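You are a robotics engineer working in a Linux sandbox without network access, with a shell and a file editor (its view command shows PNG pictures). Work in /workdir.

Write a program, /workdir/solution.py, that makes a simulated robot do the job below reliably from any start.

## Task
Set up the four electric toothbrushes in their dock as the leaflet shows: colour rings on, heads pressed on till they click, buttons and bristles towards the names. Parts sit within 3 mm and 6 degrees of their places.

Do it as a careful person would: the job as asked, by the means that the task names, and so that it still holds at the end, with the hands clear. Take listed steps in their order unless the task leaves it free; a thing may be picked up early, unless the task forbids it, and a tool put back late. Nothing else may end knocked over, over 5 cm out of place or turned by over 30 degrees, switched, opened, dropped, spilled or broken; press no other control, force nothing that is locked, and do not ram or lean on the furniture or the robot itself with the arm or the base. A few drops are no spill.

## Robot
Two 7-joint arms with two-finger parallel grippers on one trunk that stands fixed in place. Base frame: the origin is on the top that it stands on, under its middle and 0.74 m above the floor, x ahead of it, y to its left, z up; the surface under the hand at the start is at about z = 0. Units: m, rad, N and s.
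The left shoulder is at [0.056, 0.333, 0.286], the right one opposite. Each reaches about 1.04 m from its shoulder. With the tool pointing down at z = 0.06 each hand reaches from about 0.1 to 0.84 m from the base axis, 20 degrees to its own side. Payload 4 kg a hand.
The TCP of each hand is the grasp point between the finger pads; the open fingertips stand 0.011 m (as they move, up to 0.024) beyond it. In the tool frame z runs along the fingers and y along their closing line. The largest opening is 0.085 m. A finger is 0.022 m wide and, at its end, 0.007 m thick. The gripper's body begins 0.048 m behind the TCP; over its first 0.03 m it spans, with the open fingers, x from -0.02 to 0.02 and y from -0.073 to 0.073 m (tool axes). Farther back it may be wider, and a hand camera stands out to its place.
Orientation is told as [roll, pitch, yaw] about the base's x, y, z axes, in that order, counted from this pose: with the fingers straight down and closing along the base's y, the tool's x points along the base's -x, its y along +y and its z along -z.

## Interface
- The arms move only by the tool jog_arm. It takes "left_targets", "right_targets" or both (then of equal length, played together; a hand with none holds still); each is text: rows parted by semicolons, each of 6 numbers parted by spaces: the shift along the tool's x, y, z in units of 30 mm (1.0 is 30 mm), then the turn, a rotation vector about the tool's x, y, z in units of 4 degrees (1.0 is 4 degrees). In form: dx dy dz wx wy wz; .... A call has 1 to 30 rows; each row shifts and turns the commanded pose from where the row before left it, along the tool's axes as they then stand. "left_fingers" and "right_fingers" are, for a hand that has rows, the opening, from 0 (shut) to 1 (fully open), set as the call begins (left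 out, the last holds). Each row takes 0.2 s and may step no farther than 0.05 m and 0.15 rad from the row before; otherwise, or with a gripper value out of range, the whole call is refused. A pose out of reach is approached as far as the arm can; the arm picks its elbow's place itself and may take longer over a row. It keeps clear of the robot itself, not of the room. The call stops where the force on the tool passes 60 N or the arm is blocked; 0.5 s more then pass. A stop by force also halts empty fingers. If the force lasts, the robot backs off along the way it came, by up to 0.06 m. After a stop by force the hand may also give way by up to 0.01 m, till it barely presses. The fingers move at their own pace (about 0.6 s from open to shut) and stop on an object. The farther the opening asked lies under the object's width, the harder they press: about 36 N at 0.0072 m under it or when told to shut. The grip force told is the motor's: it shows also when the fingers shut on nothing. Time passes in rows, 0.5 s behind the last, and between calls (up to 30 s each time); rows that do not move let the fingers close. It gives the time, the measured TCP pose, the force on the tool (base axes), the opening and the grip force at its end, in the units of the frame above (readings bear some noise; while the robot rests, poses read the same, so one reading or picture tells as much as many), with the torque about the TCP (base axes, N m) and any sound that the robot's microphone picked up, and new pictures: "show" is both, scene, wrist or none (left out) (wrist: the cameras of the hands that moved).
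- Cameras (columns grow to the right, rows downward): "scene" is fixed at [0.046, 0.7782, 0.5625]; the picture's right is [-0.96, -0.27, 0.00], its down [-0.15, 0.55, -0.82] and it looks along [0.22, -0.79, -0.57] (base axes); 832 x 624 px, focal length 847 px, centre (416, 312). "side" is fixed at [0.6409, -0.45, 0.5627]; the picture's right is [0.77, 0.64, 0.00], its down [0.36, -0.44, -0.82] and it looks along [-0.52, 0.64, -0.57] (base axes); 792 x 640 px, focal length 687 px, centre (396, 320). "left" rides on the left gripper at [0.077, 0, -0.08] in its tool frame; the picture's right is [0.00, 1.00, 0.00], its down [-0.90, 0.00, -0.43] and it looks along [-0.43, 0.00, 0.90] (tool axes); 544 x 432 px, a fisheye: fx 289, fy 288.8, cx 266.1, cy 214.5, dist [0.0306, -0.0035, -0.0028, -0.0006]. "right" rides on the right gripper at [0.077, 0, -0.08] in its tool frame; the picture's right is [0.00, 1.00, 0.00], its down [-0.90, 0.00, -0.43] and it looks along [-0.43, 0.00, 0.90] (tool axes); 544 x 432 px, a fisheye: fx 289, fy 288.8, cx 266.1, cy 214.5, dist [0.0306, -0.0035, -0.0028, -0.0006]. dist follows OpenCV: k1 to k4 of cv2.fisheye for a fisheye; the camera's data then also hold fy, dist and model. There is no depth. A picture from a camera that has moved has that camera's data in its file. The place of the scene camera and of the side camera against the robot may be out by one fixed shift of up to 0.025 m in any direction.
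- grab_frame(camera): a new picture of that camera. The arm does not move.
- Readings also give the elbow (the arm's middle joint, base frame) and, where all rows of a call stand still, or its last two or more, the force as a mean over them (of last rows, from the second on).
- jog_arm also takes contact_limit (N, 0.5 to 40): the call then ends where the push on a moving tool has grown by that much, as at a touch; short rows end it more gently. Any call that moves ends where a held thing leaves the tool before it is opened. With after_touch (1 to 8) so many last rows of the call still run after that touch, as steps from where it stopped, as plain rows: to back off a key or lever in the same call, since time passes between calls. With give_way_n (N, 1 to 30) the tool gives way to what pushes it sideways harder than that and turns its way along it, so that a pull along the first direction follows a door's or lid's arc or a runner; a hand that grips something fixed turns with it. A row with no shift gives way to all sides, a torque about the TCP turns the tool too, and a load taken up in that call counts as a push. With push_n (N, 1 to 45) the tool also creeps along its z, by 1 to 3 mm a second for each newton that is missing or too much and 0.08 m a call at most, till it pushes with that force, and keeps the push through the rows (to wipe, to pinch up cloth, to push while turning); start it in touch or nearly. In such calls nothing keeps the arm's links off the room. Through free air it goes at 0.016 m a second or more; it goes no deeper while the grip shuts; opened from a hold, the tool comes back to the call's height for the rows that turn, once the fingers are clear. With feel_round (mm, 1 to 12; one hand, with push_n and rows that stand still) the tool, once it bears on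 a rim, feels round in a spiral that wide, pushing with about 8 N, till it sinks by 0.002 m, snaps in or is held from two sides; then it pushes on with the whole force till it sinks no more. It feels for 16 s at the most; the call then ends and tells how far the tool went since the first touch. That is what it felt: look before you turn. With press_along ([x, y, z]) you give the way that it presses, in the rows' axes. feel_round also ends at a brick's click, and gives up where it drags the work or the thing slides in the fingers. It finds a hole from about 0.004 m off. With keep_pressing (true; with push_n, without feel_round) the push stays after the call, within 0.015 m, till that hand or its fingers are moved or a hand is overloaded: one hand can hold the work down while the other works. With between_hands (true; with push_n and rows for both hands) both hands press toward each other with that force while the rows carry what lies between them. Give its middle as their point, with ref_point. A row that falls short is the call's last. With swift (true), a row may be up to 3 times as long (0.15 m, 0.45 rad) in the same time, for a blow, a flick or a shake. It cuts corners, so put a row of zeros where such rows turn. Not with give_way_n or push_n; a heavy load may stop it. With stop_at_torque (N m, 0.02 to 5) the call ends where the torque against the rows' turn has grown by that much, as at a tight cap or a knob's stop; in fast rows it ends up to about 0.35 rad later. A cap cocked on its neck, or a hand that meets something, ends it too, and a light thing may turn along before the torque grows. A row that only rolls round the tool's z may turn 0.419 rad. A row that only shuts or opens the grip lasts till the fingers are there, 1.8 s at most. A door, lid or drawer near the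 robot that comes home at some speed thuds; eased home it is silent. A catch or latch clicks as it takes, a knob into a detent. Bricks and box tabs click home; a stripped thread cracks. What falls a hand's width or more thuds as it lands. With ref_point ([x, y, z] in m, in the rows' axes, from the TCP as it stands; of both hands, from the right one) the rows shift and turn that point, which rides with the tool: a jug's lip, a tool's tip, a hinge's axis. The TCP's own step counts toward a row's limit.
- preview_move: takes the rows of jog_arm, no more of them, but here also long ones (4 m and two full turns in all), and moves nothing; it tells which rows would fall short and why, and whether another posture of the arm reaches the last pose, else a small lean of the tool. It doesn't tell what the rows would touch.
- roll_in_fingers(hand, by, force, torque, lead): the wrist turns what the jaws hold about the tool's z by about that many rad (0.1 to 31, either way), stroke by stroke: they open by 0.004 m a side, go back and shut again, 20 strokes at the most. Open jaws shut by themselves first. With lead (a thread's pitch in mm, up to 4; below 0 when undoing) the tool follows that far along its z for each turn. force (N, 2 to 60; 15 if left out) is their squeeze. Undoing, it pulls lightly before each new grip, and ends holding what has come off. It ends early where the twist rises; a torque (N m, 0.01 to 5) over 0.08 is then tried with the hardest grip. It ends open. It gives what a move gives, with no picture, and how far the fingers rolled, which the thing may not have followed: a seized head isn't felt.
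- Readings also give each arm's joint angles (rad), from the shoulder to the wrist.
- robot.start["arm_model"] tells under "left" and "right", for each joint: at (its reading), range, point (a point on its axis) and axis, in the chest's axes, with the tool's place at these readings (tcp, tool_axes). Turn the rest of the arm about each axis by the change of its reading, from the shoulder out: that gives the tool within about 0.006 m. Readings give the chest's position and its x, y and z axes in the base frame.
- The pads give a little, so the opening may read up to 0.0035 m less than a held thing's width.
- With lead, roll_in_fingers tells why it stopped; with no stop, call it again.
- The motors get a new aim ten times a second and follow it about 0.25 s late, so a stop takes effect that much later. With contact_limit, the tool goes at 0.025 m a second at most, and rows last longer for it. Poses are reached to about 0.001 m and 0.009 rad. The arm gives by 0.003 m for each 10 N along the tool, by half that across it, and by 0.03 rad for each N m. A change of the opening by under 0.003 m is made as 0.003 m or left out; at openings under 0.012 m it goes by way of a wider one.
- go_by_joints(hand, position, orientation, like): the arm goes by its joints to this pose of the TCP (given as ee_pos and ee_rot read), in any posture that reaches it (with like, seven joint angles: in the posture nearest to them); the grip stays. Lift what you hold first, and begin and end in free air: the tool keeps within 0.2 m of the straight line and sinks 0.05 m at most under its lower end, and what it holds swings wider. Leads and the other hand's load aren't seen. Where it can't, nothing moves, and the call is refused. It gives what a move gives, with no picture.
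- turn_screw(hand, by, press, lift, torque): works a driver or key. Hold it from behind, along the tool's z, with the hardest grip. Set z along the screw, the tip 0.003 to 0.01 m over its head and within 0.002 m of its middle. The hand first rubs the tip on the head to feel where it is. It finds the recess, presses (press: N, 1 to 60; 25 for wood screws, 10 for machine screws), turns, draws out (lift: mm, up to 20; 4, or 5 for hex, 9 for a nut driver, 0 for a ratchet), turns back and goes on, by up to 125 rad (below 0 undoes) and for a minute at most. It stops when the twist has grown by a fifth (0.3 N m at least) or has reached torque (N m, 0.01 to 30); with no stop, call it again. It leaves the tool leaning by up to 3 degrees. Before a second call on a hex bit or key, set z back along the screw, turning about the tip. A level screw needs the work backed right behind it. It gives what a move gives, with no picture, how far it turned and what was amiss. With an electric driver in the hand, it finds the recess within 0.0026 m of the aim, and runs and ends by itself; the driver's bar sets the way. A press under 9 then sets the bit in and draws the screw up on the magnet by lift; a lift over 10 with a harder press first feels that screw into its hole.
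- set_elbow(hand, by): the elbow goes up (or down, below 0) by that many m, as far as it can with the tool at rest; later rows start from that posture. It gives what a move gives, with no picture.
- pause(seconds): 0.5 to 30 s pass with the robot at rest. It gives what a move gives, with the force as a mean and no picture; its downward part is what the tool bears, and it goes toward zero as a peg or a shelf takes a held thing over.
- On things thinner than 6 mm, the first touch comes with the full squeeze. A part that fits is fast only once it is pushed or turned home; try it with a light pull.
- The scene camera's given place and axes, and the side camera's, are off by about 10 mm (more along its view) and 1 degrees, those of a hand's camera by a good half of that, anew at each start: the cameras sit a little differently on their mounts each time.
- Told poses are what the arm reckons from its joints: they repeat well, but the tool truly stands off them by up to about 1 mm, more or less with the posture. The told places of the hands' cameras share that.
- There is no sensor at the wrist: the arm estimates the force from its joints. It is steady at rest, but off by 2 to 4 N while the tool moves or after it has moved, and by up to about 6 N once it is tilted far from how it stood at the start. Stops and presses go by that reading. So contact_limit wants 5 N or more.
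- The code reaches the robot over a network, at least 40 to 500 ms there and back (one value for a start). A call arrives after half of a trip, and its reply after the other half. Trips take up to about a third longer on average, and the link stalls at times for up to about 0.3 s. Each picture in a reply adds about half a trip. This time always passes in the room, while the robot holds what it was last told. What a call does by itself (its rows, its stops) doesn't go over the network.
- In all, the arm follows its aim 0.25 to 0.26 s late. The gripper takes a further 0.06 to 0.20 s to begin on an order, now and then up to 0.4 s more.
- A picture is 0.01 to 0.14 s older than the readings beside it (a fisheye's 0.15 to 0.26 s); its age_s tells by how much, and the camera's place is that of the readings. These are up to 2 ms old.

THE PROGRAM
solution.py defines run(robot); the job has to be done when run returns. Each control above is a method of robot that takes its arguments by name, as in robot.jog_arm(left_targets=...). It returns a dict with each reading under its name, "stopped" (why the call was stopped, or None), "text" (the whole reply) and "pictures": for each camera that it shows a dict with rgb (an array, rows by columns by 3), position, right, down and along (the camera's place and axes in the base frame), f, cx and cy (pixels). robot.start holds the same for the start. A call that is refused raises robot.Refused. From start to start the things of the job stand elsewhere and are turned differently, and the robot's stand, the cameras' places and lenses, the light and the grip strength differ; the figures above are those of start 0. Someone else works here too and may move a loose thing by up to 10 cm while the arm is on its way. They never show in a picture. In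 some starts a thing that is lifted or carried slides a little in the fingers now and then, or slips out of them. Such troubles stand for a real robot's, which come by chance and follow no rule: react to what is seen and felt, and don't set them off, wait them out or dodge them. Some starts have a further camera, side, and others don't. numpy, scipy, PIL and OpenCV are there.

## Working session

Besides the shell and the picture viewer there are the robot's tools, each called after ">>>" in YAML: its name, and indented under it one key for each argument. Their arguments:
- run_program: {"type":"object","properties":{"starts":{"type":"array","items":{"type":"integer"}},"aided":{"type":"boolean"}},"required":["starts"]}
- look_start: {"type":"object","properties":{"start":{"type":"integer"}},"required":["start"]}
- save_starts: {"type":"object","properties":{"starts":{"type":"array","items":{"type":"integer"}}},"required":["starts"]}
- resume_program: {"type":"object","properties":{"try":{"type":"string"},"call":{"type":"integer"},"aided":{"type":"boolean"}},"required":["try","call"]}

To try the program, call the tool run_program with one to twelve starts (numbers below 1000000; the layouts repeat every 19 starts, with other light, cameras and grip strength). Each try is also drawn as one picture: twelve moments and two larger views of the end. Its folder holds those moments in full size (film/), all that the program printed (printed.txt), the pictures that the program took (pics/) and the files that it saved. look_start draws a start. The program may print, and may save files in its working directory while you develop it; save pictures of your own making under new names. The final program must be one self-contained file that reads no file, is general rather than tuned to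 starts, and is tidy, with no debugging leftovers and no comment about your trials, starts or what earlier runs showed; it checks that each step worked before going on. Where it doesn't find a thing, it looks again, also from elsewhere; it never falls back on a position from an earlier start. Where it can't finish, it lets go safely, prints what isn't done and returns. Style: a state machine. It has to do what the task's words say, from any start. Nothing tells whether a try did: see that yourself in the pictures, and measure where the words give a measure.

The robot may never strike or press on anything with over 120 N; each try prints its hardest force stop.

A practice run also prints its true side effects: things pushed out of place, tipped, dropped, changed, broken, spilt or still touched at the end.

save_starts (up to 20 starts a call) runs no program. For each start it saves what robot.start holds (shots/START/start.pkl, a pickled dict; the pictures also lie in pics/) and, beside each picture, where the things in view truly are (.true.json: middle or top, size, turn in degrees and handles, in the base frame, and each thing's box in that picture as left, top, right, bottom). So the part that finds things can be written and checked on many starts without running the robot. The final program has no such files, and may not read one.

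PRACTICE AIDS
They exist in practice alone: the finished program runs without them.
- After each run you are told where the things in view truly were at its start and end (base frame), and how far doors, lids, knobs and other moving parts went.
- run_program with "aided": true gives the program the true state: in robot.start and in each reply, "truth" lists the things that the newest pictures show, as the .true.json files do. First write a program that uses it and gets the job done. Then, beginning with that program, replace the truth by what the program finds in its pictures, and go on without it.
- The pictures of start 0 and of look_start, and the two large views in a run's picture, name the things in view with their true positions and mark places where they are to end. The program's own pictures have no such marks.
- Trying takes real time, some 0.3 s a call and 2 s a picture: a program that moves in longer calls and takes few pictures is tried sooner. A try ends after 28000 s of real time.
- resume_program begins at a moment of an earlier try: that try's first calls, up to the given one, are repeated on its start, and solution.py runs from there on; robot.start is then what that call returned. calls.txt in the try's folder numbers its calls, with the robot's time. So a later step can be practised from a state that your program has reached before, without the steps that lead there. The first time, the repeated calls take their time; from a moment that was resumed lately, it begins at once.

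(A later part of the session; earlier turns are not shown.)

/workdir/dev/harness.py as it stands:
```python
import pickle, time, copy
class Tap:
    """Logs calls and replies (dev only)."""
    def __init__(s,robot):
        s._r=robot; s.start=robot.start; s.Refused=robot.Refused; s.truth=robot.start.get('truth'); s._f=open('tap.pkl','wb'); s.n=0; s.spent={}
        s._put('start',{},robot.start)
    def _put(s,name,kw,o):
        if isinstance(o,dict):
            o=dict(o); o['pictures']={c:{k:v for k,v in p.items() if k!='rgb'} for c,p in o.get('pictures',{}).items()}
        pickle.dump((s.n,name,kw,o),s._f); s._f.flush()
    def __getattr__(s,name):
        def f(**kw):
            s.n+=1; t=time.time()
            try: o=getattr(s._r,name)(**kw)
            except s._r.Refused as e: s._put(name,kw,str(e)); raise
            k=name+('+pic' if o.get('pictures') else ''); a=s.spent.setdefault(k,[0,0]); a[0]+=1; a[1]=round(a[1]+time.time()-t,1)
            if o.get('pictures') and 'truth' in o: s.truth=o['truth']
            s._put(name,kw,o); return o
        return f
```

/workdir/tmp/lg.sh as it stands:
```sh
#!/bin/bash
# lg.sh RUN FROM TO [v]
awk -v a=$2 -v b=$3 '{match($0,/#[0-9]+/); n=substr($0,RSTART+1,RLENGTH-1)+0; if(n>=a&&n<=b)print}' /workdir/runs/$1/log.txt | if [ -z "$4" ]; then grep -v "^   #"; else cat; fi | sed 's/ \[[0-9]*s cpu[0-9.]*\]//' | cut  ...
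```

```bash
cd /workdir && cat src/b_kin.py src/c_hand.py
```

```text
# ---------------------------------------------------------------- kinematics and clearance

FINGERTIP, OPEN_TIP = 0.024, np.array([0.0, 0.0, 0.011])
OPEN = 0.085
JOINT_MARGIN = 0.28
CRUISE, LEAST_RISE = 0.21, 0.095
CAMERA_PLACE = np.array([0.077, 0.0, -0.08])
CAMERA_AXES = about_y(-0.4442) @ about_z(math.pi / 2)
HAND_BULK = np.array([[0, 0, 0, 0.03], [0, 0, -0.06, 0.07], [0.05, 0, -0.12, 0.055], [0, 0, -0.14, 0.05],
                      [0, 0, -0.22, 0.05]])


def hand_spheres(opening):
    """The gripper as spheres (x, y, z, radius) in the tool's frame, safety margins included."""
    half = opening / 2
    finger = [(x, half + 0.004, 0.020, 0.0055) for x in (-0.007, 0.007)]
    finger += [(x, half + 0.0075, z, 0.010) for x in (-0.004, 0.004) for z in (0.010, 0.0, -0.010)]
    finger += [(x, half + y, -0.023, 0.013) for x in (-0.006, 0.006) for y in (0.010, 0.027)]
    finger += [(0.0, half + 0.029 + (0.033 - half) * s, -0.030 - 0.038 * s, 0.014) for s in (0.2, 0.6, 1.0)]
    finger += [(x, half / 2 + 0.010, -0.040, 0.014) for x in (-0.010, 0.010)]
    finger += [(0.0, 0.042, -0.080, 0.020), (0.0, 0.018, -0.067, 0.026), (0.066, 0.022, -0.148, 0.034)]
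    body = [(0.0, 0.0, -z, 0.050) for z in (0.115, 0.15, 0.19, 0.23, 0.27)]
    body += [(-0.040, 0.0, -0.098, 0.034), (0.083, 0.0, -0.093, 0.029)]
    return np.array(finger + [(x, -y, z, r) for x, y, z, r in finger] + body)


def hand_boxes(opening):
    """What the hand's camera sees of the gripper, as boxes (middle, half size) in the tool's frame."""
    half = opening / 2
    tip = FINGERTIP - 0.057 + math.sqrt(0.057 ** 2 - (half - 0.005) ** 2)
    finger = [((0, half + 0.004, tip - 0.019), (0.0118, 0.0045, 0.0198)),
              ((0, half + 0.012, tip - 0.032), (0.0118, 0.005, 0.016)),
              ((0, half + 0.021, tip - 0.064), (0.019, 0.017, 0.027)),
              ((0, 0.035, -0.097), (0.021, 0.036, 0.04))]
    return [(np.array(middle) * (1, side, 1), size) for middle, size in finger for side in (1, -1)]


def from_segment(points, start, end):
    along = end - start
    share = np.clip(((points - start) * along).sum(-1) / (along * along).sum(-1), 0, 1)
    return length(points - start - share[..., None] * along)


class Space:
    """Solid things: what an arm has to keep clear of, and what a camera cannot see through."""

    def __init__(self, *others):
        self.capsules = [capsule for other in others for capsule in other.capsules]
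        self.boxes = [box for other in others for box in other.boxes]
        self.fields = [field for other in others for field in other.fields]

    def add_capsule(self, start, end, radius):
        self.capsules.append([*start, *end, radius])

    def add_box(self, middle, axes, half):
        self.boxes.append((np.asarray(middle), axes, np.asarray(half)))

    def distance(self, points):
        flat = points.reshape(-1, 3)
        parts = [self._distance(flat[i:i + 8000]) for i in range(0, len(flat), 8000)]
        return np.concatenate(parts + [[]]).reshape(points.shape[:-1])

    def _distance(self, points):
        table = np.array(self.capsules)
        start, along, radius = table[:, :3], table[:, 3:6] - table[:, :3], table[:, 6]
        way = unit(along)
        ahead = points @ way.T - (start * way).sum(1)
        share = np.clip(ahead, 0, length(along))
        square = (points ** 2).sum(1)[:, None] - 2 * points @ start.T + (start ** 2).sum(1)
        nearest = (np.sqrt(np.abs(square - share * (2 * ahead - share))) - radius).min(1)
        for middle, axes, half in self.boxes:
            beyond = np.abs((points - middle) @ axes) - half
            nearest = np.minimum(nearest, length(np.maximum(beyond, 0)) + np.minimum(beyond.max(1), 0))
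        for field in self.fields:
            nearest = np.minimum(nearest, field(points))
        return nearest

    def depth(self, eye, rays):
        """How far the eye sees along each ray."""
        depth = np.full(len(rays), np.inf)
        for *ends, radius in self.capsules:
            start, end = np.reshape(ends, (2, 3))
            way = unit(end - start)
            slant = rays @ way
            share = ((eye - start) @ way - slant * (rays @ (eye - start))) / (1.000001 - slant ** 2)
            nearest = start + np.clip(share, 0, length(end - start))[:, None] * way - eye
            ahead = (nearest * rays).sum(1)
            inside = radius ** 2 + ahead ** 2 - (nearest ** 2).sum(1)
            depth = np.where((inside > 0) & (ahead > 0), np.minimum(depth, ahead - np.sqrt(np.abs(inside))), depth)
        for middle, axes, half in self.boxes:
            shares = (np.array([-half, half])[:, None] - (eye - middle) @ axes) / (rays @ axes + 1e-12)
            enters, leaves = shares.min(0).max(1), shares.max(0).min(1)
            depth = np.where((enters < leaves) & (leaves > 0), np.minimum(depth, enters), depth)
        return depth

    def hides(self, eye, points):
        return self.depth(eye, unit(points - eye)) < length(points - eye)

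    def hand_room(self, position, axes, spheres):
        """Least clearance of the hand at each pose; the fingertips may come down to the table."""
        centres = position[..., None, :] + spheres[:, :3] @ inverse(axes)
        over_table = np.where(spheres[:, 2] > -0.015, 1.0, centres[..., 2])
        return (np.minimum(self.distance(centres), over_table) - spheres[:, 3]).min(-1)


class Chain:
    """The seven joints of one arm; every method takes many postures at once."""

    def __init__(self, start, side):
        model = start["arm_model"][side]
        origin, chest = np.array(start["chest position"]), np.array(start["chest axes"]).T
        self.rest = np.array(model["at"])
        self.low, self.high = np.array(model["range"]).T
        self.points = np.array(model["point"]) @ chest.T + origin
        self.axes = unit(np.array(model["axis"]) @ chest.T)
        self.tcp = chest @ model["tcp"] + origin
        self.tool = turn(turn_of(chest @ np.array(model["tool_axes"]).T))
        self.cross = np.array([np.cross(np.eye(3), axis) for axis in self.axes])
        tip, self.straight_tool, points, axes = self.forward(np.zeros(7))
        self.signs = np.sign(axes[np.arange(7), [2, 1, 2, 1, 2, 1, 2]])
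        self.foot = np.append(points[0, :2], 0.0)
        self.shoulder = self.foot + UP * points[1, 2]
        self.upper, self.fore, self.hand = np.diff([*points[[1, 3, 5], 2], tip[2]])

    def forward(self, joints):
        """The tool's position and axes, and the joints' points and axes."""
        change = np.asarray(joints) - self.rest
        rotation = np.broadcast_to(np.eye(3), change.shape[:-1] + (3, 3))
        shift = np.zeros(change.shape[:-1] + (3,))
        points, axes = [], []
        for i, cross in enumerate(self.cross):
            points.append(rotation @ self.points[i] + shift)
            axes.append(rotation @ self.axes[i])
            angle = change[..., i, None, None]
            rotation = rotation @ (np.eye(3) + np.sin(angle) * cross + (1 - np.cos(angle)) * (cross @ cross))
            shift = points[-1] - rotation @ self.points[i]
        return rotation @ self.tcp + shift, rotation @ self.tool, np.stack(points, -2), np.stack(axes, -2)

    def follow(self, joints, position, axes, rounds=2):
        """The postures reached on going to nearby poses with the least joint motion, and the miss."""
        for _ in range(rounds):
            tip, tool, points, pins = self.forward(joints)
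            twist = np.cross(inverse(tool), inverse(axes)).sum(-2) / 2
            miss = np.concatenate([position - tip, twist], -1)
            columns = np.concatenate([np.cross(pins, tip[..., None, :] - points), pins], -1)
            pull = np.linalg.solve(inverse(columns) @ columns + 1e-5 * np.eye(6), miss[..., None])
            joints = joints + np.clip((columns @ pull)[..., 0], -0.5, 0.5)
        return joints, length(miss)

    def slack(self, joints):
        """Distance from the ends of the joints' ranges, past the margin."""
        return np.minimum(joints - self.low, self.high - joints).min(-1) - JOINT_MARGIN

    def postures(self, position, axes):
        """Elbow-up postures for poses, and for each the number of its pose."""
        swivels = np.radians([-75, -50, -25, 0, 25, 50, 75])
        index, swivel, flip_shoulder, flip_wrist = grid(np.arange(len(position)), swivels, [1, -1], [1, -1]).T
        index = index.astype(int)
        reach = position[index] - self.hand * axes[index, :, 2] - self.shoulder
        span, way = length(reach), unit(reach)
        cosine = np.clip((span ** 2 + self.upper ** 2 - self.fore ** 2) / (2 * span * self.upper), -1, 1)
        aside = unit(np.cross(UP, way))
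        bulge = np.cos(swivel)[:, None] * np.cross(way, aside) + np.sin(swivel)[:, None] * aside
        upper = cosine[:, None] * way + np.sqrt(1 - cosine ** 2)[:, None] * bulge
        hinge = np.cross(bulge, way)
        bend = np.arccos(np.clip((unit(reach - self.upper * upper) * upper).sum(-1), -1, 1))
        frame = np.stack([np.cross(hinge, upper), hinge, upper], -1)
        wrist = inverse(frame @ about_y(bend)) @ axes[index] @ self.straight_tool.T
        joints = np.column_stack([self._angles(frame, flip_shoulder), bend, self._angles(wrist, flip_wrist)])
        joints *= self.signs
        keep = self.slack(joints) > -0.03
        joints, miss = self.follow(joints[keep], position[index[keep]], axes[index[keep]], 3)
        good = (miss < 1e-3) & (self.slack(joints) > 0)
        return joints[good], index[keep][good]

    @staticmethod
    def _angles(matrix, flip):
        """The turns about z, y and z that make up the matrices."""
        return np.column_stack([np.arctan2(flip * matrix[:, 1, 2], flip * matrix[:, 0, 2]),
                                flip * np.arccos(np.clip(matrix[:, 2, 2], -1, 1)),
                                np.arctan2(flip * matrix[:, 2, 1], -flip * matrix[:, 2, 0])])

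    def links(self, joints):
        """The arm in one posture as capsules (start, end, radius)."""
        tip, tool, points, pins = self.forward(joints)
        return [(self.foot, self.shoulder, 0.048),
                (self.shoulder - 0.012 * pins[1], self.shoulder + 0.012 * pins[1], 0.048),
                (points[1], points[3], 0.047), (points[3], points[5], 0.055),
                (points[5], tip - 0.1 * tool[:, 2], 0.05),
                (tip - 0.14 * tool[:, 2] + 0.02 * tool[:, 0], tip - 0.05 * tool[:, 2], 0.085)]

    def arm_room(self, joints, space, spheres=HAND_BULK):
        """Least clearance of the links from the space, and of the hand from its own arm."""
        tip, tool, points, _ = self.forward(joints)
        shoulder, elbow, wrist = (points[..., i, None, :] for i in (1, 3, 5))
        centres = np.concatenate([shoulder + (elbow - shoulder) * np.linspace(0.3, 1, 5)[:, None],
                                  elbow + (wrist - elbow) * np.linspace(0.25, 1, 4)[:, None]], -2)
        radii = np.array([0.075, 0.075, 0.075, 0.075, 0.09, 0.07, 0.065, 0.065, 0.08])
        outside = (np.minimum(space.distance(centres), centres[..., 2] - 0.02) - radii).min(-1)
        hand = tip[..., None, :] + spheres[:, :3] @ inverse(tool)
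        own = np.minimum(from_segment(hand, self.foot, self.shoulder), from_segment(hand, shoulder, elbow))
        return np.minimum(outside, (own - spheres[:, 3] - 0.065).min(-1))

    def room(self, joints, space, spheres):
        """Least clearance of the arm and of the spheres that its hand carries."""
        tip, tool, _, _ = self.forward(joints)
        arm = self.arm_room(joints, space, np.concatenate([HAND_BULK, spheres]))
        return np.minimum(arm, space.hand_room(tip, tool, spheres))

    def stations(self, position, axes, rise, space, spheres):
        """For each pose, the cost of working there and the best posture at the top of the way down to it.

        The hand comes straight down by rise. Poses that cannot be served cost infinitely much.
        """
        rise = np.broadcast_to(rise, len(position))
        costs, tops = np.full(len(position), np.inf), np.zeros((len(position), 7))
        shares = np.linspace(0, 1, int(rise.max() / 0.012) + 1)
        room = space.hand_room(position, axes, spheres)
        open_ = np.flatnonzero(room > 0)
        column = position[open_] + (shares[:, None] * rise[open_])[..., None] * UP
        room[open_] = space.hand_room(column, axes[open_], spheres).min(0)
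        open_ = np.flatnonzero(room > 0)
        if not len(open_):
            return costs, tops
        joints, index = self.postures(position[open_], axes[open_])
        index = open_[index]
        slack, arm = np.full(len(index), np.inf), np.full(len(index), np.inf)
        for share in np.linspace(0, 1, math.ceil(rise.max() / 0.06) + 1):
            joints, miss = self.follow(joints, position[index] + np.outer(share * rise[index], UP), axes[index])
            slack = np.minimum(slack, self.slack(joints))
            arm = np.minimum(arm, self.arm_room(joints, space))
            keep = (slack > 0) & (arm > 0) & (miss < 0.02)
            joints, index, slack, arm = joints[keep], index[keep], slack[keep], arm[keep]
        elbow = self.forward(joints)[2][:, 3, 2]
        cost = (2.5 * np.exp(-room[index] / 0.006) + 1.5 * np.exp(-arm / 0.025) + np.exp(-slack / 0.15)
                + 2.0 * np.maximum(0.6 - elbow, 0) + 0.25 * (np.abs(joints[:, 2]) + np.abs(joints[:, 4])))
        for i in np.argsort(-cost):
            costs[index[i]], tops[index[i]] = cost[i], joints[i]
        return costs, tops

    def route(self, start, goal, space, spheres):
        """Postures from start to goal that are joined by clear straight lines in joint space."""
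        need = min(0.008, self.room(np.array([start, goal]), space, spheres).min() - 0.003)

        def clear(a, b):
            line = np.linspace(a, b, int(np.abs(b - a).max() / 0.05) + 2)
            return all(self.room(part, space, spheres).min() > need for part in (line[::5], line))

        if clear(start, goal):
            return [start, goal]
        vias = start + RANDOM.uniform(-0.2, 1.2, (3000, 1)).clip(0, 1) * (goal - start)
        vias += RANDOM.normal(size=vias.shape) * RANDOM.uniform(0.05, 0.8, (len(vias), 1))
        vias = np.concatenate([vias] + [self._raised(end) for end in (start, goal)])
        vias = vias[self.slack(vias) > -0.15]
        vias = vias[self.room(vias, space, spheres) > 0.015]
        trees = [[start]], [[goal]]
        for via in vias[np.argsort(length(vias - start) + length(vias - goal))][:900]:
            ways = []
            for tree in trees:
                stems = tree[:1] + sorted(tree[1:], key=lambda stem: length(stem[-1] - via))[:2]
                ways.append(next((stem + [via] for stem in stems if clear(stem[-1], via)), None))
                tree += ways[-1:] * bool(ways[-1])
            if all(ways):
                return ways[0] + ways[1][-2::-1]
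        raise Trouble("no clear way for the arm")

    def _raised(self, joints):
        """Postures with the tool straight above where it is in the given one."""
        tip, tool, _, _ = self.forward(joints)
        found = [joints]
        for height in (0.04, 0.08, 0.12, 0.16):
            found.append(self.follow(found[-1], tip + height * UP, tool)[0])
        return np.array(found[1:])

# ---------------------------------------------------------------- motion

class Hand:
    """One arm with its gripper and camera."""

    def __init__(self, robot, side):
        self.robot, self.side = robot, side
        self.chain = Chain(robot.start, side)
        self.inward = -1 if side == "left" else 1
        self.rest = np.array([0.3 * self.inward, -0.4, 0, 0.4, 0, 1.6, 0]) * self.chain.signs
        self.resting = False
        self.mount = np.zeros(3), np.eye(3)
        self.table_tint = np.array([0.31, -0.29, 4.6])
        self.offsets = []
        self.note(robot.start)
        self.aim = self.pose

    def note(self, reply):
        """Takes in the readings of a reply; poses are told in the frame that the camera's place is told in."""
        read = {key[len(self.side) + 1:]: value for key, value in reply.items() if key.startswith(self.side + "_")}
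        self.joints = np.array(read["joint angles"])
        self.opening = read["width"]
        self.force = np.array(read.get("mean force", read["force"]))
        self.clicked = any(line.startswith("heard") and ("snap" in line or "click" in line)
                           for line in reply.get("text", "").splitlines())
        position = np.array(read["ee_pos"])
        axes = Rotation.from_euler("xyz", read["ee_rot"]).as_matrix() @ TOOL_DOWN
        picture = reply.get("pictures", {}).get(self.side)
        if picture is not None:
            self.view = View(picture, self)
            seen_position, seen_axes = self.view.tool
            self.offsets.append([*(seen_position - position), *turn_of(seen_axes @ axes.T)])
        offset = np.median(self.offsets[-9:], 0) if self.offsets else np.zeros(6)
        self.pose = position + offset[:3], turn(offset[3:]) @ axes

    def _rows(self, pose, step):
        start, start_axes = self.aim
        shift, spin = pose[0] - start, turn_of(start_axes.T @ pose[1])
        count = max(1, math.ceil(length(shift) / step), math.ceil(length(spin) / min(0.14, 6 * step)))
        return [[*shift @ start_axes @ turn(spin * i / count) / count / 0.03, *np.degrees(spin / count) / 4]
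                for i in range(count)]

    def _targets(self, rows):
        return {self.side + "_targets": "; ".join(" ".join(f"{value:.5f}" for value in row) for row in rows)}

    def _call(self, control, **arguments):
        """Tells whether the call ended at a touch that it was to stop at; any other stop is trouble."""
        try:
            reply = control(**arguments)
        except self.robot.Refused as refusal:
            raise Refusal(f"a move was refused: {refusal}") from None
        self.note(reply)
        stopped = reply["stopped"]
        if stopped:
            self.aim = self.pose
            if not ("contact_limit" in arguments and "asked" in stopped):
                raise Trouble(stopped)
        return bool(stopped)

    def can_reach(self, pose):
        return "fall short" not in self.robot.preview_move(**self._targets(self._rows(pose, 0.045)))["text"]

    def glide(self, pose, step=0.035, touch=None, look=False):
        """Goes straight to a pose. With touch, ends at that force and tells whether it did."""
        rows = self._rows(pose, step) + [[0] * 6] * (3 if look else 0)
        for i in range(0, len(rows), 30):
            options = {"contact_limit": touch} if touch else {}
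            if look and i + 30 >= len(rows):
                options["show"] = "wrist"
            if self._call(self.robot.jog_arm, **self._targets(rows[i:i + 30]), **options):
                return True
        astray = length(self.pose[0] - pose[0]) > 0.002 or length(turn_of(self.pose[1].T @ pose[1])) > 0.02
        self.aim = self.pose if astray else pose
        return False

    def wait(self):
        self._call(self.robot.jog_arm, **self._targets([[0] * 6] * 3))

    def look(self):
        self._call(self.robot.jog_arm, **self._targets([[0] * 6] * 2), show="wrist")

    def fingers(self, opening):
        self._call(self.robot.jog_arm, **self._targets([[0] * 6]), **{self.side + "_fingers": opening / OPEN})

    def open_wide(self):
        if self.opening < OPEN - 0.001:
            self.fingers(OPEN)

    def push_home(self, floor, force):
        """Pushes straight down in small steps, up to that force or down to that height; tells whether it clicked."""
        start, unloaded = self.pose[0], self.force[2]
        clicked = self.clicked
        while not clicked and self.force[2] - unloaded < force and self.pose[0][2] > floor:
            drift = (self.pose[0] - start) * (1, 1, 0)
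            goal = self.aim[0] - 0.6 * drift - 0.002 * UP, self.aim[1]
            self._call(self.robot.jog_arm, **self._targets(self._rows(goal, 0.001) + [[0] * 6] * 2))
            self.aim, clicked = goal, self.clicked
        eased = raised(self.aim, 0.0003 * max(self.force[2] - unloaded, 0))
        self._call(self.robot.jog_arm, **self._targets(self._rows(eased, 0.004)))
        self.aim = eased
        return clicked

    def travel(self, goal, space, spheres):
        """Goes to a posture by a clear way that keeps as high over the table as its ends allow."""
        tips, tools, _, _ = self.chain.forward(np.array([self.joints, goal]))
        lowest = (tips[:, 2:] + tools[:, 2] @ spheres[:, :3].T - spheres[:, 3]).min()
        space = Space(space)
        space.add_box(np.zeros(3), np.eye(3), (2, 2, min(lowest - 0.015, CRUISE - 0.025)))
        stops = self.chain.route(self.joints, goal, space, spheres)
        self.resting = False
        for start, end in zip(stops, stops[1:]):
            self._swing(start, end)
        if length(self.pose[0] - tips[1]) > 0.02:
            raise Trouble("the arm did not get where it was sent")
        self.resting = goal is self.rest

    def _swing(self, start, end):
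        """Goes along a line in joint space, in legs along which the tool goes nearly straight.

        A long leg that the robot refuses is halved; a short one is done as a glide.
        """
        tips, tools, _, _ = self.chain.forward(np.linspace(start, end, 13))
        sags = min(tips[0, 2], tips[-1, 2]) - tips[:, 2].min() > 0.02
        if length(tips - np.linspace(tips[0], tips[-1], 13)).max() < 0.1 and not sags:
            angles = Rotation.from_matrix(tools[-1] @ TOOL_DOWN).as_euler("xyz")
            try:
                self._call(self.robot.go_by_joints, hand=self.side, position=tips[-1].tolist(),
                           orientation=angles.tolist(), like=end.tolist())
                self.aim = self.pose
                return
            except Refusal:
                if np.abs(end - start).max() < 0.7:
                    self.glide((tips[-1], tools[-1]))
                    return
        self._swing(start, (start + end) / 2)
        self._swing((start + end) / 2, end)
```

```bash
cd /workdir && cat src/g_parts.py; cat tmp/mock.py tmp/z2.py
```

```text
# ---------------------------------------------------------------- the parts

YAWS = np.radians(np.arange(0, 360, 15))
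STEEP_PITCHES = np.radians([0, -15, 15, -30, 30, -45, 45, -60, 60])
FLAT_PITCHES = np.radians([-45, 45, -55, 55, -65, 65, -75, 75, -90, 90])
CROSS_PITCHES = np.concatenate([STEEP_PITCHES + math.pi / 2, STEEP_PITCHES - math.pi / 2])


def probe_table(*groups):
    """Probes as colours and rows of point, offset across the line of sight, and weight (below 0: not that colour)."""
    rows = [(colour, [*point, aside, weight]) for colour, points, offsets, weight in groups
            for point in points for aside in offsets]
    return np.array([colour for colour, _ in rows]), np.array([row for _, row in rows])


def on_axis(*heights):
    return np.outer(heights, UP)


class Part:
    """One of the things to be put in place; pose is where it was last seen.

    Each kind of part tells:
      bulk                  capsules along its axis (from, to, radius)
      span, balance         its length, and the height of its centre of mass
      hold, lying_holds     the heights at which it is taken when it stands and when it lies
      width, opening, bite  its width there, how far the fingers open for it, and how deep their pads bite
      play                  how far it may swing in the fingers, about each of its axes
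      seat                  the height of its seat over the socket's floor
      entry, snug           how far above the seat it can still be stuck, and how far above it is surely in
      perches               the heights above the seat at which it may come to rest
      twists                the cost of each of the YAWS as a twist in the seat
      rolls                 the turns about its axis that look different
      odds                  the odds that it stands on the table, stands on the dock or the holder, and lies
      outline, probes       its edges, and its colours as it stands and as it lies
    """

    rolls = perches = (0.0,)
    yaw_doubt, roll_doubt, worth_a_look = 0.0, 1e-4, False

    def __init__(self, slot):
        self.slot = slot
        self.pose = None
        self.lost = True
        self.tries = 0
        self.doubted = []

    def settle(self, pose):
        """Notes the part at a new place."""
        self.pose, self.lost = pose, False
        self.views = []

    def doubt(self):
        """Notes that the part was not borne out where it seemed to be."""
        self.doubted.append(self.middle)
        self.lost = True

    def gripped(self):
        """Notes that the fingers have shut on the part."""

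    def released(self, pose):
        self.pose = pose

    def looseness(self, narrowing):
        """How far the part may have slid down (the likeliest first) and how far it may have swung about each axis,
        in fingers that have closed by that much since they took it."""
        return (0.0, 0.0025, 0.005, 0.008), self.play

    @property
    def radius(self):
        return self.bulk[0][2]

    @property
    def middle(self):
        return self.pose[0] + self.balance * self.pose[1][:, 2]

    @property
    def upright(self):
        return self.pose[1][2, 2] > 0.9

    @property
    def plumb(self):
        return self.pose[1][2, 2] > math.cos(math.radians(4))

    def capsules(self, pose):
        return [(pose[0] + low * pose[1][:, 2], pose[0] + high * pose[1][:, 2], radius)
                for low, high, radius in self.bulk]

    def lowest(self, pose):
        return min(min(start[2], end[2]) - radius for start, end, radius in self.capsules(pose))

    def solid(self, pose):
        space = Space()
        for capsule in self.capsules(pose):
            space.add_capsule(*capsule)
        return space

    def spheres(self, pose):
        return np.array([[*centre, radius + 0.004] for start, end, radius in self.capsules(pose)
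                         for centre in np.linspace(start, end, 2 + int(length(end - start) / 0.015))])

    def resemblance(self, views, positions, axes, upright, cover=None, alone=True):
        """How much the pictures look as if the part were at each pose, and how much of it they show, summed.

        With alone, the same shade of its colour beside the pose counts against it.
        """
        colours, table = self.probes if upright else self.lying_probes
        points = positions[:, None] + table[:, :3] @ inverse(axes)
        inside, outside = np.maximum(table[:, 4], 0), np.maximum(-table[:, 4], 0) * alone
        total, shown = np.zeros((2, len(positions)))
        for view in views:
            probes = points + table[:, 3:4] * unit(np.cross(points - view.place, axes[..., None, :, 2]))
            seen, tints, like = view.sees(probes), view.tints(probes), np.zeros(probes.shape[:2])
            if cover:
                seen &= ~cover.hides(view.place, probes.reshape(-1, 3)).reshape(seen.shape)
            score = 1.0
            for colour in set(colours):
                mine = colours == colour
                like[:, mine] = likeness(tints[:, mine], colour)
                score = score * ((like * seen) @ (inside * mine)) / (seen @ (inside * mine) + 1e-6)
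            spill = (like * seen) @ outside / np.maximum(seen @ outside, 1)
            if not upright:
                shade = (like * seen * tints[..., 2]) @ inside / ((like * seen) @ inside + 1e-6)
                same = like * ramp(0.2 - np.abs(tints[..., 2] - shade[:, None]), 0.2)
                same = np.where(view.shows(view.project(probes), 1), same * (0.5 + 0.5 * seen), 1)
                spill = 1.6 * same @ outside / max(outside.sum(), 1)
            share = seen @ inside / inside.sum()
            total += share * score * np.maximum(1 - spill, 0)
            shown += share
        return total, shown

    def likelihood(self, views, pose):
        """How much of a find is left, from 0 to 1, after a look for details that the probes leave out."""
        return 1.0

    def merit(self, fit):
        """How well the edges and the colours bear out a fit of the part."""
        views = [edges.view for edges in fit.edges]
        colours = [self.resemblance(views, fit.pose[0][None], fit.pose[1], upright)[0] for upright in (True, False)]
        return fit.strength * (1 + np.sum(colours) / len(views))

    def grips(self, anyhow):
        """The tool's poses in the part's frame, in rows by yaw, and the cost of each.

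        With anyhow, they need not be fit for bringing a lying part upright.
        """
        up = self.pose[1][2]
        if self.upright:
            choices = YAWS, STEEP_PITCHES, [self.hold]
        elif anyhow:
            holds = self.balance + max(0.8 * self.balance - 0.004, 0) * np.array([0, -0.5, 0.5, -1, 1])
            choices = YAWS + math.atan2(up[1], up[0]), CROSS_PITCHES, holds
        else:
            choices = YAWS + math.atan2(up[1], up[0]), FLAT_PITCHES, self.lying_holds
        yaw, pitch, hold = grid(*choices).T.reshape(3, len(YAWS), -1)
        axes = tool_axes(yaw, pitch)
        ahead, aside, down = np.moveaxis(up @ axes, -1, 0)
        spare = (self.hold if self.upright else self.radius) - 0.002
        share = np.minimum(spare / (0.011 * np.abs(ahead) + self.bite * np.abs(down) + 1e-9), 1)
        pad = np.stack([-0.011 * (1 - share) * np.sign(ahead.round(1)), 0 * share, 0.0235 - self.bite * share], -1)
        position = hold[..., None] * UP - apply(axes, pad)
        body = hand_spheres(self.opening)
        body = body[body[:, 2] < -0.05]
        centres = position[..., None, :] + body[:, :3] @ inverse(axes)
        clear = self.solid((np.zeros(3), np.eye(3))).distance(centres) > body[:, 3]
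        usable = (np.abs(aside) < 0.2) & (down < -0.45) & clear.all(-1)
        slant = np.arccos(np.clip(-down, -1, 1)) if anyhow else np.abs(pitch)
        return (position, axes), np.where(usable, 2.0 * slant + (hold != hold[0, 0]), np.inf)


class Handle(Part):
    bulk = ((0.0135, 0.115, 0.0135), (0.115, 0.138, 0.0105), (0.138, 0.167, 0.004))
    span, balance, odds = SHAFT_TOP, 0.069, (1, 0.5, 1)
    hold, width, bite, opening = 0.111, 0.0256, 0.0065, 0.042
    lying_holds, play = (0.111, 0.058, 0.015), (0.008, 0.035, 0)
    seat, entry, snug = 0.0, RIM_TOP - DOCK_TOP, 0.010
    twists = np.where(YAWS == 0, 0, 6 + np.abs(wrap(YAWS)))
    outline = staticmethod(handle_outline)

    def __init__(self, slot):
        super().__init__(slot)
        colour = BRUSHES[slot][0]
        self.name = colour + " handle"
        self.telltale = PANEL_STEPS[colour]
        self.probes = probe_table((colour, on_axis(0.118, 0.130, 0.105, 0.022, 0.010), [0], 1),
                                  (colour, on_axis(0.045, 0.080), [-0.009, 0.009], 0.5),
                                  (colour, on_axis(0.020, 0.060, 0.110), [-0.021, 0.021], -1))
        self.lying_probes = probe_table((colour, on_axis(0.022, 0.116, 0.012, 0.126), [-0.004, 0.004], 1),
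                                        (colour, on_axis(0.045, 0.069, 0.093), [-0.009, 0.009], 0.5),
                                        (colour, on_axis(0.020, 0.053, 0.085, 0.118), [-0.023, 0.023], -1),
                                        (colour, on_axis(-0.014, 0.152), [-0.008, 0.008], -1))

    def settle(self, pose):
        super().settle(pose)
        self.yaw_doubt = math.inf
        self.votes = np.zeros(len(YAWS))
        self.looks = 0

    def released(self, pose):
        """Its front is to be checked again where it now stands."""
        self.pose, self.looks = pose, 0
        self.yaw_doubt += 0.08
        self.votes *= min(1, 4 / max(self.votes.max(), 1))

    def looseness(self, narrowing):
        """The fingers close further as the handle's taper slides down between them."""
        if narrowing < 0.0015:
            return (0.0,), self.play
        return (0.025, 0.022, 0.028, 0.019, 0.031, 0.0), (0.04, 0.04, 0)

    @property
    def worth_a_look(self):
        return self.upright and self.yaw_doubt > math.radians(2) and self.looks < 5

    def read_front(self, view, position, cover):
        """Takes in what a picture, which shows the handle at that position, tells of the way that it faces."""
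        self.votes += self._votes(view, position, cover)
        best, distance = self.votes.argmax(), length(view.place - position - BUTTON[2] * self.pose[1][:, 2])
        if self.votes[best] < 3:
            self.yaw_doubt = math.inf
        if self.votes[best] < 3 or distance > 0.43:
            return
        if self.votes[best] > self.votes[[-1, 0, 1]].max() + 1 or math.isinf(self.yaw_doubt):
            self._spin(YAWS[best])
            self.votes, self.yaw_doubt = np.roll(self.votes, -best), 0.15
        axes = self.pose[1]
        fit = Fit(lambda eye: np.concatenate([handle_outline(eye), panel_outline(eye)]), (position, axes), [view],
                  (0.001, 0.001, 0.001, 0.003, 0.003, 0.15), 1 / distance, cover, axes)
        panel = Fit(panel_outline, fit.pose, [view], (1e-5,) * 6, 1.5, cover)
        if panel.count >= 8 and panel.support > 0.55:
            spin, doubt = fit.change[5], math.hypot(fit.doubt[5], 0.01)
            share = self.yaw_doubt ** 2 / (self.yaw_doubt ** 2 + doubt ** 2)
            self._spin(share * spin)
            self.yaw_doubt = max(doubt * math.sqrt(share), abs(spin) * min(share, 1 - share), 0.015)

    def _spin(self, angle):
        self.pose = self.pose[0], self.pose[1] @ about_z(angle)

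    def _votes(self, view, position, cover):
        """For each turn of the handle, how much the picture speaks for a panel there."""
        spokes = apply(self.pose[1] @ about_z(np.radians(np.arange(0, 360, 5))), FRONT)
        levels = np.outer([PANEL_TOP - 0.005, PANEL_TOP + 0.005], self.pose[1][:, 2])
        points = position + 0.0135 * spokes[:, None] + levels
        sight = view.place - points[:, 0]
        head_on = (unit(sight) * spokes).sum(1)
        hidden = cover.hides(view.place, points.reshape(-1, 3)).reshape(points.shape[:2]) | ~view.sees(points)
        plain = ~hidden.any(1) & (head_on > max(0.45 * head_on.max(), 0.14))
        weight = plain * np.clip(0.5 * head_on / length(sight), 0, 1) ** 2
        contrast = (view.tints(points[:, 0]) - view.tints(points[:, 1])) @ self.telltale
        return ndimage.convolve1d(weight * np.clip(4 * (contrast - 1), -1, 1), np.ones(15), mode="wrap")[::3]


class Ring(Part):
    bulk = ((0.0039, 0.0041, RING_OUTER),)
    span, balance, odds = RING_HEIGHT, RING_HEIGHT / 2, (1, 0.9, 0.7)
    hold, width, bite, opening = 0.006, 0.0164, 0.0065, 0.030
    lying_holds, play = (RING_HEIGHT / 2,), (0.008, 0.07, 0)
    seat, entry, snug = SHOULDER, SHAFT_TOP - SHOULDER, 0.004
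    twists = np.zeros(len(YAWS))
    outline = staticmethod(ring_outline)

    def __init__(self, slot):
        super().__init__(slot)
        colour = BRUSHES[slot][1]
        self.name = colour + " ring"
        self.probes = probe_table((colour, 0.0072 * circle(8) + 0.006 * UP, [0], 1),
                                  (colour, 0.018 * circle(8) + 0.004 * UP, [0], -1))
        self.lying_probes = probe_table((colour, 0.0072 * circle(8) + 0.004 * UP, [0], 1),
                                        (colour, on_axis(0.004), [-0.016, 0.016], -1),
                                        (colour, on_axis(-0.010, 0.018), [-0.004, 0.004], -1))


class Head(Part):
    bulk = ((0.007, 0.060, 0.007), (0.068, 0.070, 0.0085))
    span, balance, odds = HEAD_LENGTH, HEAD_LENGTH / 2, (0.6, 0.4, 1)
    hold, width, bite, opening = DISC_AT, 0.0132, 0.0085, 0.026
    lying_holds, play = (0.018, 0.036), (0.05, 0.04, 0.15)
    seat, entry, snug = NECK_TOP, SHAFT_TOP - NECK_TOP, 0.017
    twists = np.where(YAWS == 0, 0, np.inf)
    rolls, perches = YAWS[::2], (0.0, 0.005, 0.010, 0.015)
    outline = staticmethod(head_outline)
    probes = probe_table(("bristle", on_axis(DISC_AT + 0.001) + 0.008 * FRONT, [-0.002, 0.002], 2),
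                         ("white", on_axis(DISC_AT + 0.003), [-0.002, 0.002], 1),
                         ("white", on_axis(0.025, 0.050), [0], 0.5),
                         ("bristle", on_axis(DISC_AT) - 0.003 * FRONT, [-0.018, 0.018], -1))
    lying_probes = probe_table(("white", on_axis(0.020, 0.057, 0.011, 0.029, 0.038, 0.048), [0], 1),
                               ("white", on_axis(0.010, 0.029, 0.048, 0.067), [-0.013, 0.013], -1),
                               ("white", on_axis(-0.009, 0.086), [0], -1))

    def __init__(self, slot):
        super().__init__(slot)
        self.name = f"head of the {BRUSHES[slot][0]} brush"
        self.pressed = self.home = False

    def settle(self, pose):
        super().settle(pose)
        self.roll_doubt = 0.3

    def gripped(self):
        self.pressed = self.home = False

    def released(self, pose):
        self.pose, self.roll_doubt = pose, 0.1

    def likelihood(self, views, pose):
        """Much that is white and thin looks like a lying head, but for the bristles."""
        tuft = compose(pose, (np.concatenate([0.005 * circle(12), 0.009 * circle(12)]) + DISC_AT * UP, np.eye(3)))[0]
        bristles = max((likeness(view.tints(tuft), "bristle") * view.sees(tuft)).max() for view in views)
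        return 1.0 if self.upright else 0.45 + 0.55 * bristles

    def grips(self, anyhow):
        """A standing head is pinched by the edge of its disc, a lying one by its stem."""
        grips, cost = super().grips(anyhow)
        return grips, cost + np.where(self.upright & (np.abs(grips[1][..., 1] @ FRONT) > 0.1), np.inf, 0)
from old import *
import lay,drive,time
np.set_printoptions(precision=1,suppress=True,linewidth=200)
def mock(L,seat=()):
    T=lay.truth(L); r=FakeRobot(); r.start=lay.start(L); H=[Hand(r,s) for s in('left','right')]
    for h in H: h.joints=h.rest; h.resting=True
    sc=Scene(H); P=lambda t:(np.array(t['centre'])*(1,1,0),about_z(np.radians(t['yaw'])))
    sc.dock=P(T['toothbrush dock']); hs=T['heads']
    sc.holder=P(T['brush head holder']) if 'brush head holder' in T else (np.mean([h['centre'] for h in hs],0)*(1,1,0),P(hs[0])[1])
    lf=compose(P(T['leaflet']),(np.array([0,-LEAFLET_DEPTH/2,0]),np.eye(3))); slope=np.array([0,LEAFLET_DEPTH,LEAFLET_TOP]); tilt=turn((math.atan2(LEAFLET_TOP,LEAFLET_DEPTH),0,0))
    sc.screens.add_box(*compose(lf,(slope/2-0.004*tilt[:,2],tilt)),(LEAFLET_HALF,length(slope)/2,0.004)); sc.screens.add_box(*compose(lf,(-0.1*FRONT,np.eye(3))),(LEAFLET_HALF,0.1,0.004))
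    way=lf[1][:,1]; far=lf[0]@way+0.29; sc.room=Space(); sc.room.fields=[lambda p:far-0.01-p@way]; sc.leaflet=lf
    reach=np.min([length(CELLS-h.chain.foot) for h in H],0); sc.table=(CELLS@way<far-0.02)&(CELLS@way>far-0.85)&(reach<0.8)&(np.abs((CELLS-lf[0])@lf[1][:,0])<0.65)
    for i,p in enumerate(sc.parts):
        t=T.get(drive.tname(p)) if i<8 else hs[min(i-8,len(hs)-1)]
        if i in seat: p.settle(sc.goal(p))
        elif t: q=P(t); p.settle((q[0]+(i>=8)*HOLDER_TOP*UP,q[1]))
        if i<4: p.yaw_doubt=0.01
    return sc
def lay_down(sc,p,xy,yaw):
    a,b=sc.laid(p,np.array([[*xy,0.]]),np.array([yaw])); p.settle((a[0],b[0]))
"""feasibility of randomly dropped parts: z2.py seed n"""
from mock import *
rng=np.random.default_rng(int(sys.argv[1])); N={}
def ways(sc,p):
    for nm,w in (('T',Transfer),('R',Removal),('D',Sweeping)):
        t=time.time(); pl=cheapest(w(sc,h,p) for h in sc.hands); TT.setdefault(nm,[]).append(time.time()-t)
        if pl.cost<99: return nm,pl
    return 'X',None
TT={}
for n in range(int(sys.argv[2])):
    L=int(rng.integers(19)); i=int(rng.choice([0,1,2,3,4,5,6,7,8,9])); seat=[j for j in range(12) if j!=i and (j//4<i//4 or j//4==i//4 and rng.uniform()<0.5)]
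    sc=mock(L,seat); p=sc.parts[i]; home=p.pose; kind=rng.choice(['lift','lift','dock'])
    if home is None: continue
    for _ in range(200):
        xy=(home[0] if kind=='lift' else sc.goal(p)[0])[:2]+rng.normal(size=2)*(0.06 if kind=='lift' else 0.04)
        if isinstance(p,Ring) and rng.uniform()<0.7: q=np.array([[*xy,0.]]); p.settle((q[0]+sc.ground(q+0.008*circle(8)).max()*UP,np.eye(3)))
        else: lay_down(sc,p,xy,rng.uniform(0,6.28))
        b=p.spheres(p.pose); flat=not p.upright or np.ptp(sc.ground(p.pose[0]+0.008*circle(8)))==0
        if flat and (Space(sc.columns(),sc.others(p),sc.slabs(0)).distance(b[:,:3])-b[:,3]+0.004).min()>(-0.005 if p.upright else -0.002) and sc.table[cell_of(p.middle)]: break
    else: continue
    seq=''; at=p.middle; loc=compose(undo(sc.dock),p.pose)[0]
    for _ in range(4):
        nm,pl=ways(sc,p); seq+=nm
        if nm!='D': break
        m=p.middle+pl.stroke-0.008*unit(pl.stroke)
        if p.upright: p.settle((m*(1,1,0)+sc.ground(m[None])[0]*UP,np.eye(3)))
        else: lay_down(sc,p,m[:2],math.atan2(p.pose[1][1,2],p.pose[1][0,2]))
    key=kind+type(p).__name__[:2]; N.setdefault(key,{}).setdefault(seq,0); N[key][seq]+=1
    if seq[-1] in'XD': print(n,L,kind,drive.short(p),seq,at*1000,loc*1000,'up' if p.upright else '',flush=True)
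for k_ in sorted(N): print(k_,N[k_])
print({k_:round(np.mean(v),1) for k_,v in TT.items()})
```

```bash
cd /workdir && ls runs | tail -15; cat tmp/sum.sh; cat tmp/old.py; cat dev/drive.py; ls tmp | tail -120 | tr '\n' ' '
```

```text
023_start65
024_start71
024_start72
024_start73
024_start74
024_start75
024_start76
025_start73
026_start73
027_start76
028_start77
028_start78
028_start79
028_start80
028_start81
#!/bin/bash
# sum.sh RUN FROM TO : compact log
/workdir/tmp/lg.sh $1 ${2:-0} ${3:-9999} | W=400 awk '{ if ($2=="SEARCH" && $4!="TROUBLE") {o=$1" "$2" "$3; for(i=4;i<=NF;i++) if (index($i,$3)==1 || index($i,"LOST")) o=o" "$i; print o} else if ($2=="SURVEY"||$2=="INSPECT"||$2=="VERIFY") printf "%s %s %s; ",$1,$2,$3; else if ($2=="CHOOSE") {if (NF>3) printf "%s %s %s c%s p%s %s; ",$1,$3,$4,$6,$8,($12=="True"?"ASIDE":"")} else if ($4=="TROUBLE") print substr($0,1,90); else if ($2=="SWEEP") print; else if ($2=="RELEASE") print "REL",$4; else if ($2=="INSERT") printf "gap %s; ",$5; else if ($2=="PRESS"||$2=="TAMP") printf "%s %s; ",$2,$5}'
import sys; sys.path[:0]=['/workdir/dev','/workdir/tmp']
from data import *; from k import *; from mont import mont; import lg
class FH:
    def __init__(s,side): s.side=side; s.mount=np.zeros(6); s.opening=0.085
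def old(run):
    L=lg.load(run); H={s:FH(s) for s in('left','right')}; V=[]
    for l in L:
        if l['cam'] not in H: V.append(None); continue
        h=H[l['cam']]; h.opening=l['read'].get(l['cam']+'_width',0.085); v=View(l,h); v.tag=l['tag']; v.truth=l['truth']; V.append(v)
    return H,V
def tr(v,name,near=None):
    c=[t for t in v.truth if name in t['name']]
    return min(c,key=lambda t:np.linalg.norm(np.array(t['centre'][:2])-near[:2])) if near is not None else c[0]
"""Dev wrapper: logs each state and compares with the truth when aided."""
import time,pickle,os,traceback
import numpy as np, math
import k
from k import *
from harness import Tap
def tname(part):
    return {Handle:BRUSHES[part.slot][0]+' toothbrush handle',Ring:BRUSHES[part.slot][1]+' brush ring',Head:'fresh brush head'}[type(part)]
def tpose(part,truth):
    c=[t for t in truth or [] if t['name']==tname(part)]
    if not c or part.pose is None: return None
    mid=part.pose[0]+part.pose[1][:,2]*{Handle:0.085,Ring:0.004,Head:0.0385}[type(part)]+(part.pose[1]@FRONT*0.002 if type(part) is Head else 0)
    t=min(c,key=lambda t:length(np.array(t['centre'])-mid)); return t,mid
def perr(part,truth):
    r=tpose(part,truth)
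    if r is None: return '?'
    t,mid=r; d=(mid-t['centre'])*1000; a=np.degrees(wrap(yaw_of(part.pose[1])-np.radians(t['yaw'])))
    return f"({d[0]:.0f},{d[1]:.0f},{d[2]:.0f}"+('' if type(part) is Ring else f",{a:.0f}°")+(f",tilt{t['tilt']}/{np.degrees(math.acos(min(1,part.pose[1][2,2]))):.0f}" if t['tilt']>1 else '')+')'
def short(p): return '-' if p is None else type(p).__name__[:2]+str(p.slot)
class Dev(Job):
    def __init__(s,robot):
        s.tap=robot; super().__init__(robot); s.f=open('log.txt','w'); s.t0=time.time(); s.snap=open('snap.pkl','wb'); s.line=[]
        import cfg; s.drops=cfg.drops(np.random.default_rng(int(abs(robot.start['left_ee_pos'][0]+robot.start['right_ee_pos'][1])*1e4)+cfg.SEED))
        for p in s.scene.parts: p.tries=2*cfg.RESUME
    def log(s,*a): print(*a,file=s.f,flush=True)
    def see(s,pose=None):
        st=dict(dock=s.scene.dock,holder=s.scene.holder,parts=[dict(p.__dict__,probes=None,lying_probes=None,views=None) for p in s.scene.parts],held=s.scene.held and s.scene.parts.index(s.scene.held),grip=s.grip,first_grip=s.first_grip,mount={h.side:h.mount for h in s.hands},state=s.state.name,part=s.part and s.scene.parts.index(s.part))
        try: v=super().see(pose)
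        finally: pickle.dump((s.tap.n,st),s.snap); s.snap.flush()
        if s.scene.held: s.log(f'   #{s.tap.n} held {perr(s.part,s.tap.truth)} grip {(s.grip[0]*1000).round(1)}')
        return v
    def step(s,state):
        s.state=state; t=time.time(); c=time.process_time(); n=s.tap.n
        if s.scene.held and state in (State.CARRY,State.INSERT) and (s.scene.parts.index(s.part),state.name) in s.drops:
            s.drops.remove((s.scene.parts.index(s.part),state.name)); s.hand.fingers(s.part.width+0.008); s.hand.fingers(0); s.log(f'#{s.tap.n} SABOTAGE {short(s.part)} before {state.name}')
        try: nx=super().step(state)
        except Trouble as e:
            s.log(f'#{n}-{s.tap.n} {state.name} {short(s.part)} TROUBLE {e}'); print(f'#{s.tap.n}',end=' '); raise
        x=''; T=s.tap.truth
        if state is State.CHOOSE and nx in (State.GRASP,State.SWEEP): x=f'{s.plan.hand.side} cost {s.plan.cost:.1f} pitch {np.degrees(math.acos(min(1,-(s.plan.origin[1]@s.plan.grip[1])[2,2]))):.0f}{"L"*s.plan.lying} rise {s.plan.rise:.2f} aside {getattr(s.plan,"aside",None)}'
        if state is State.SWEEP: x=f'stroke {s.plan.stroke*1000}'
        if state in (State.SURVEY,State.SEARCH,State.VERIFY): x=' '.join(short(p)+('LOST' if p.lost else perr(p,T)) for p in s.scene.parts)
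        if state is State.INSPECT: x=' '.join(f'{short(p)}{perr(p,T)}d{np.degrees(p.yaw_doubt):.1f}' for p in s.scene.parts[:4] if not p.lost)
        if state is State.INSERT: x=f'gap {(compose(s.hand.pose,s.grip)[0][2]-s.plan.end(0)[0][2])*1000:.1f} F {s.hand.force}'
        if state in (State.PRESS,State.TAMP): x=f'home {s.part.home}'
        if state is State.RELEASE: x=perr(s.part,T)
        s.log(f'#{n}-{s.tap.n} {state.name} {short(s.part)} {x} [{time.time()-t:.0f}s cpu{time.process_time()-c:.1f}]')
        return nx
def drive(robot):
    np.set_printoptions(precision=1,suppress=True,linewidth=200)
    robot=Tap(robot); j=Dev(robot)
    om=j.scene.measure
    def m(part,view,doubt=0.006,stays=False):
        r=om(part,view,doubt,stays)
        if not stays: j.log(f'   #{robot.n} measure {short(part)} {r} {perr(part,robot.truth)} d{np.degrees(part.yaw_doubt):.1f}')
        return r
    j.scene.measure=m
    try: j.run()
    except Exception: j.log(traceback.format_exc()); print(traceback.format_exc()[-600:])
    print(f'{time.time()-j.t0:.0f}s cpu {time.process_time():.0f} calls {robot.n}')
o1.txt o2.txt o3.txt o5.txt old.py p1.py p2.py p3.py p4.py p5.py p6.py plotlay.py q1.py q2.py q3.py r0.png r1.png r2.png r3.png rect.py sl.py spokes.npy sum.sh sv.py t1.py t10.py t11.py t12.py t13.py t14.py t15.py t16.py t17.py t2.py t3.py t4.py t5.py t6.py t7.py t8.py t9.py u1.py u10.py u11.py u12.py u13.py u14.py u15.py u16.py u17.py u18.py u19.py u2.py u20.py u21.py u22.py u23.py u24.py u25.py u3.py u4.py u5.py u6.py u7.py u8.py u9.py v1.py v1.sh v1_0.8.txt v1_0.txt v1_1.txt v1_base.txt v2.py v3.py v4.py v5.py v6.py v7.py v8.py v9.py w1.py w2.py w2_015_start44.pkl w2_015_start45.pkl w2_015_start46.pkl w2_015_start48.pkl w2_015_start50.pkl w2b.py w3.py w4.py w5.py w6.py w7.py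 w8.py w9.py x0.npy x1.py x2.py x3.py x4.py x5.py y1.py y2.py y3.py y4.py y5.py y5_0.pkl y5_1.pkl y6.py y7.py y8.py y9.py z1.py z2.py z3.py z4.py z5.py z6.py z7.py z8.py 
```

```bash
cd /workdir/tmp && W=170 ./sum.sh 028_start81 0 200 | head -80
```

```text
#0-24 SURVEY -; #24-29 INSPECT Ha0; #29-31 INSPECT Ha0; #31-33 INSPECT Ha1; #33-33 Ha0 left c5.5 p45 ; gap 0.6; REL (-0,1,-0,-1°)
#55-55 Ha1 right c2.0 p15 ; #74-75 INSERT Ha1 TROUBLE the white handle has left the fingers
#77-84 SEARCH Ha1 Ha1(2,-0,1,0°,tilt91/90)
#84-84 Ha1 right c3.7 p25L ; gap 0.1; REL (1,-0,-0,-17°)
#108-108 Ha3 right c2.3 p45 ; gap 0.6; REL (-0,-0,-0,2°)
#139-139 Ha2 left c6.9 p45 ; gap 1.1; REL (0,-0,-1,-1°)
#167-170 INSPECT Ha0; #170-172 INSPECT Ha1; #172-174 INSPECT Ha1; #174-176 INSPECT Ha1; #176-176 Ha1 right c3.2 p15 ; gap 0.8; REL (2,-0,-1,-1°)
#200-203 INSPECT Ha1; 
```

```bash
cd /workdir/tmp && W=170 ./sum.sh 028_start81 200 480 | cut -c1-400 | head -40; cat ../dev/lay.py; ls ../shots; ls ../runs/028_start81 | head -20
```

```text
#200-203 INSPECT Ha1; #203-203 Ri1 right c1.0 p15 ; #217-220 INSERT Ri1 TROUBLE the purple ring has left the fingers
#223-226 SEARCH Ri1 Ri1(1,0,-1)
#226-226 Ri2 right c2.6 p30 ; gap 0.2; REL (0,-0,-1)
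#255-255 Ri3 right c1.4 p15 ; gap 0.7; REL (1,-0,-1)
#279-279 Ri0 right c13.1 p15 ; #279-288 SWEEP Ri0 stroke [-32.6  -5.    0. ]
#288-291 SEARCH Ri0 Ri0(2,-0,0)
#291-314 SEARCH Ri0 Ri0(1,-1,-0)
#314-336 SEARCH Ri0 Ri0(1,-1,0)
#336-358 SEARCH Ri0 Ri0LOST
#358-380 SURVEY Ri0; #380-401 SEARCH Ri0 Ri0(2,-1,-0)
#401-425 SEARCH Ri0 Ri0(2,-1,-0)
#425-448 SEARCH Ri0 Ri0LOST
#448-473 SURVEY Ri0; #473-495 SEARCH Ri0 Ri0(0,-0,0)
import json,glob,pickle,numpy as np
def truth(s):
    T={}; heads=[]
    for f in sorted(glob.glob(f'/workdir/shots/{s}/pics/*.true.json')):
        th=json.load(open(f))['things']
        for t in th:
            if t['name']=='fresh brush head':
                if not any(np.linalg.norm(np.array(h['centre'])-t['centre'])<0.005 for h in heads): heads.append(t)
            else: T[t['name']]=t
    T['heads']=heads
    return T
def start(s): return pickle.load(open(f'/workdir/shots/{s}/start.pkl','rb'))
0
1
10
11
12
13
14
15
16
17
18
2
3
4
5
6
7
8
9
calls.txt
film
film.png
log.txt
pics
printed.txt
snap.pkl
solution.py
tap.pkl
```

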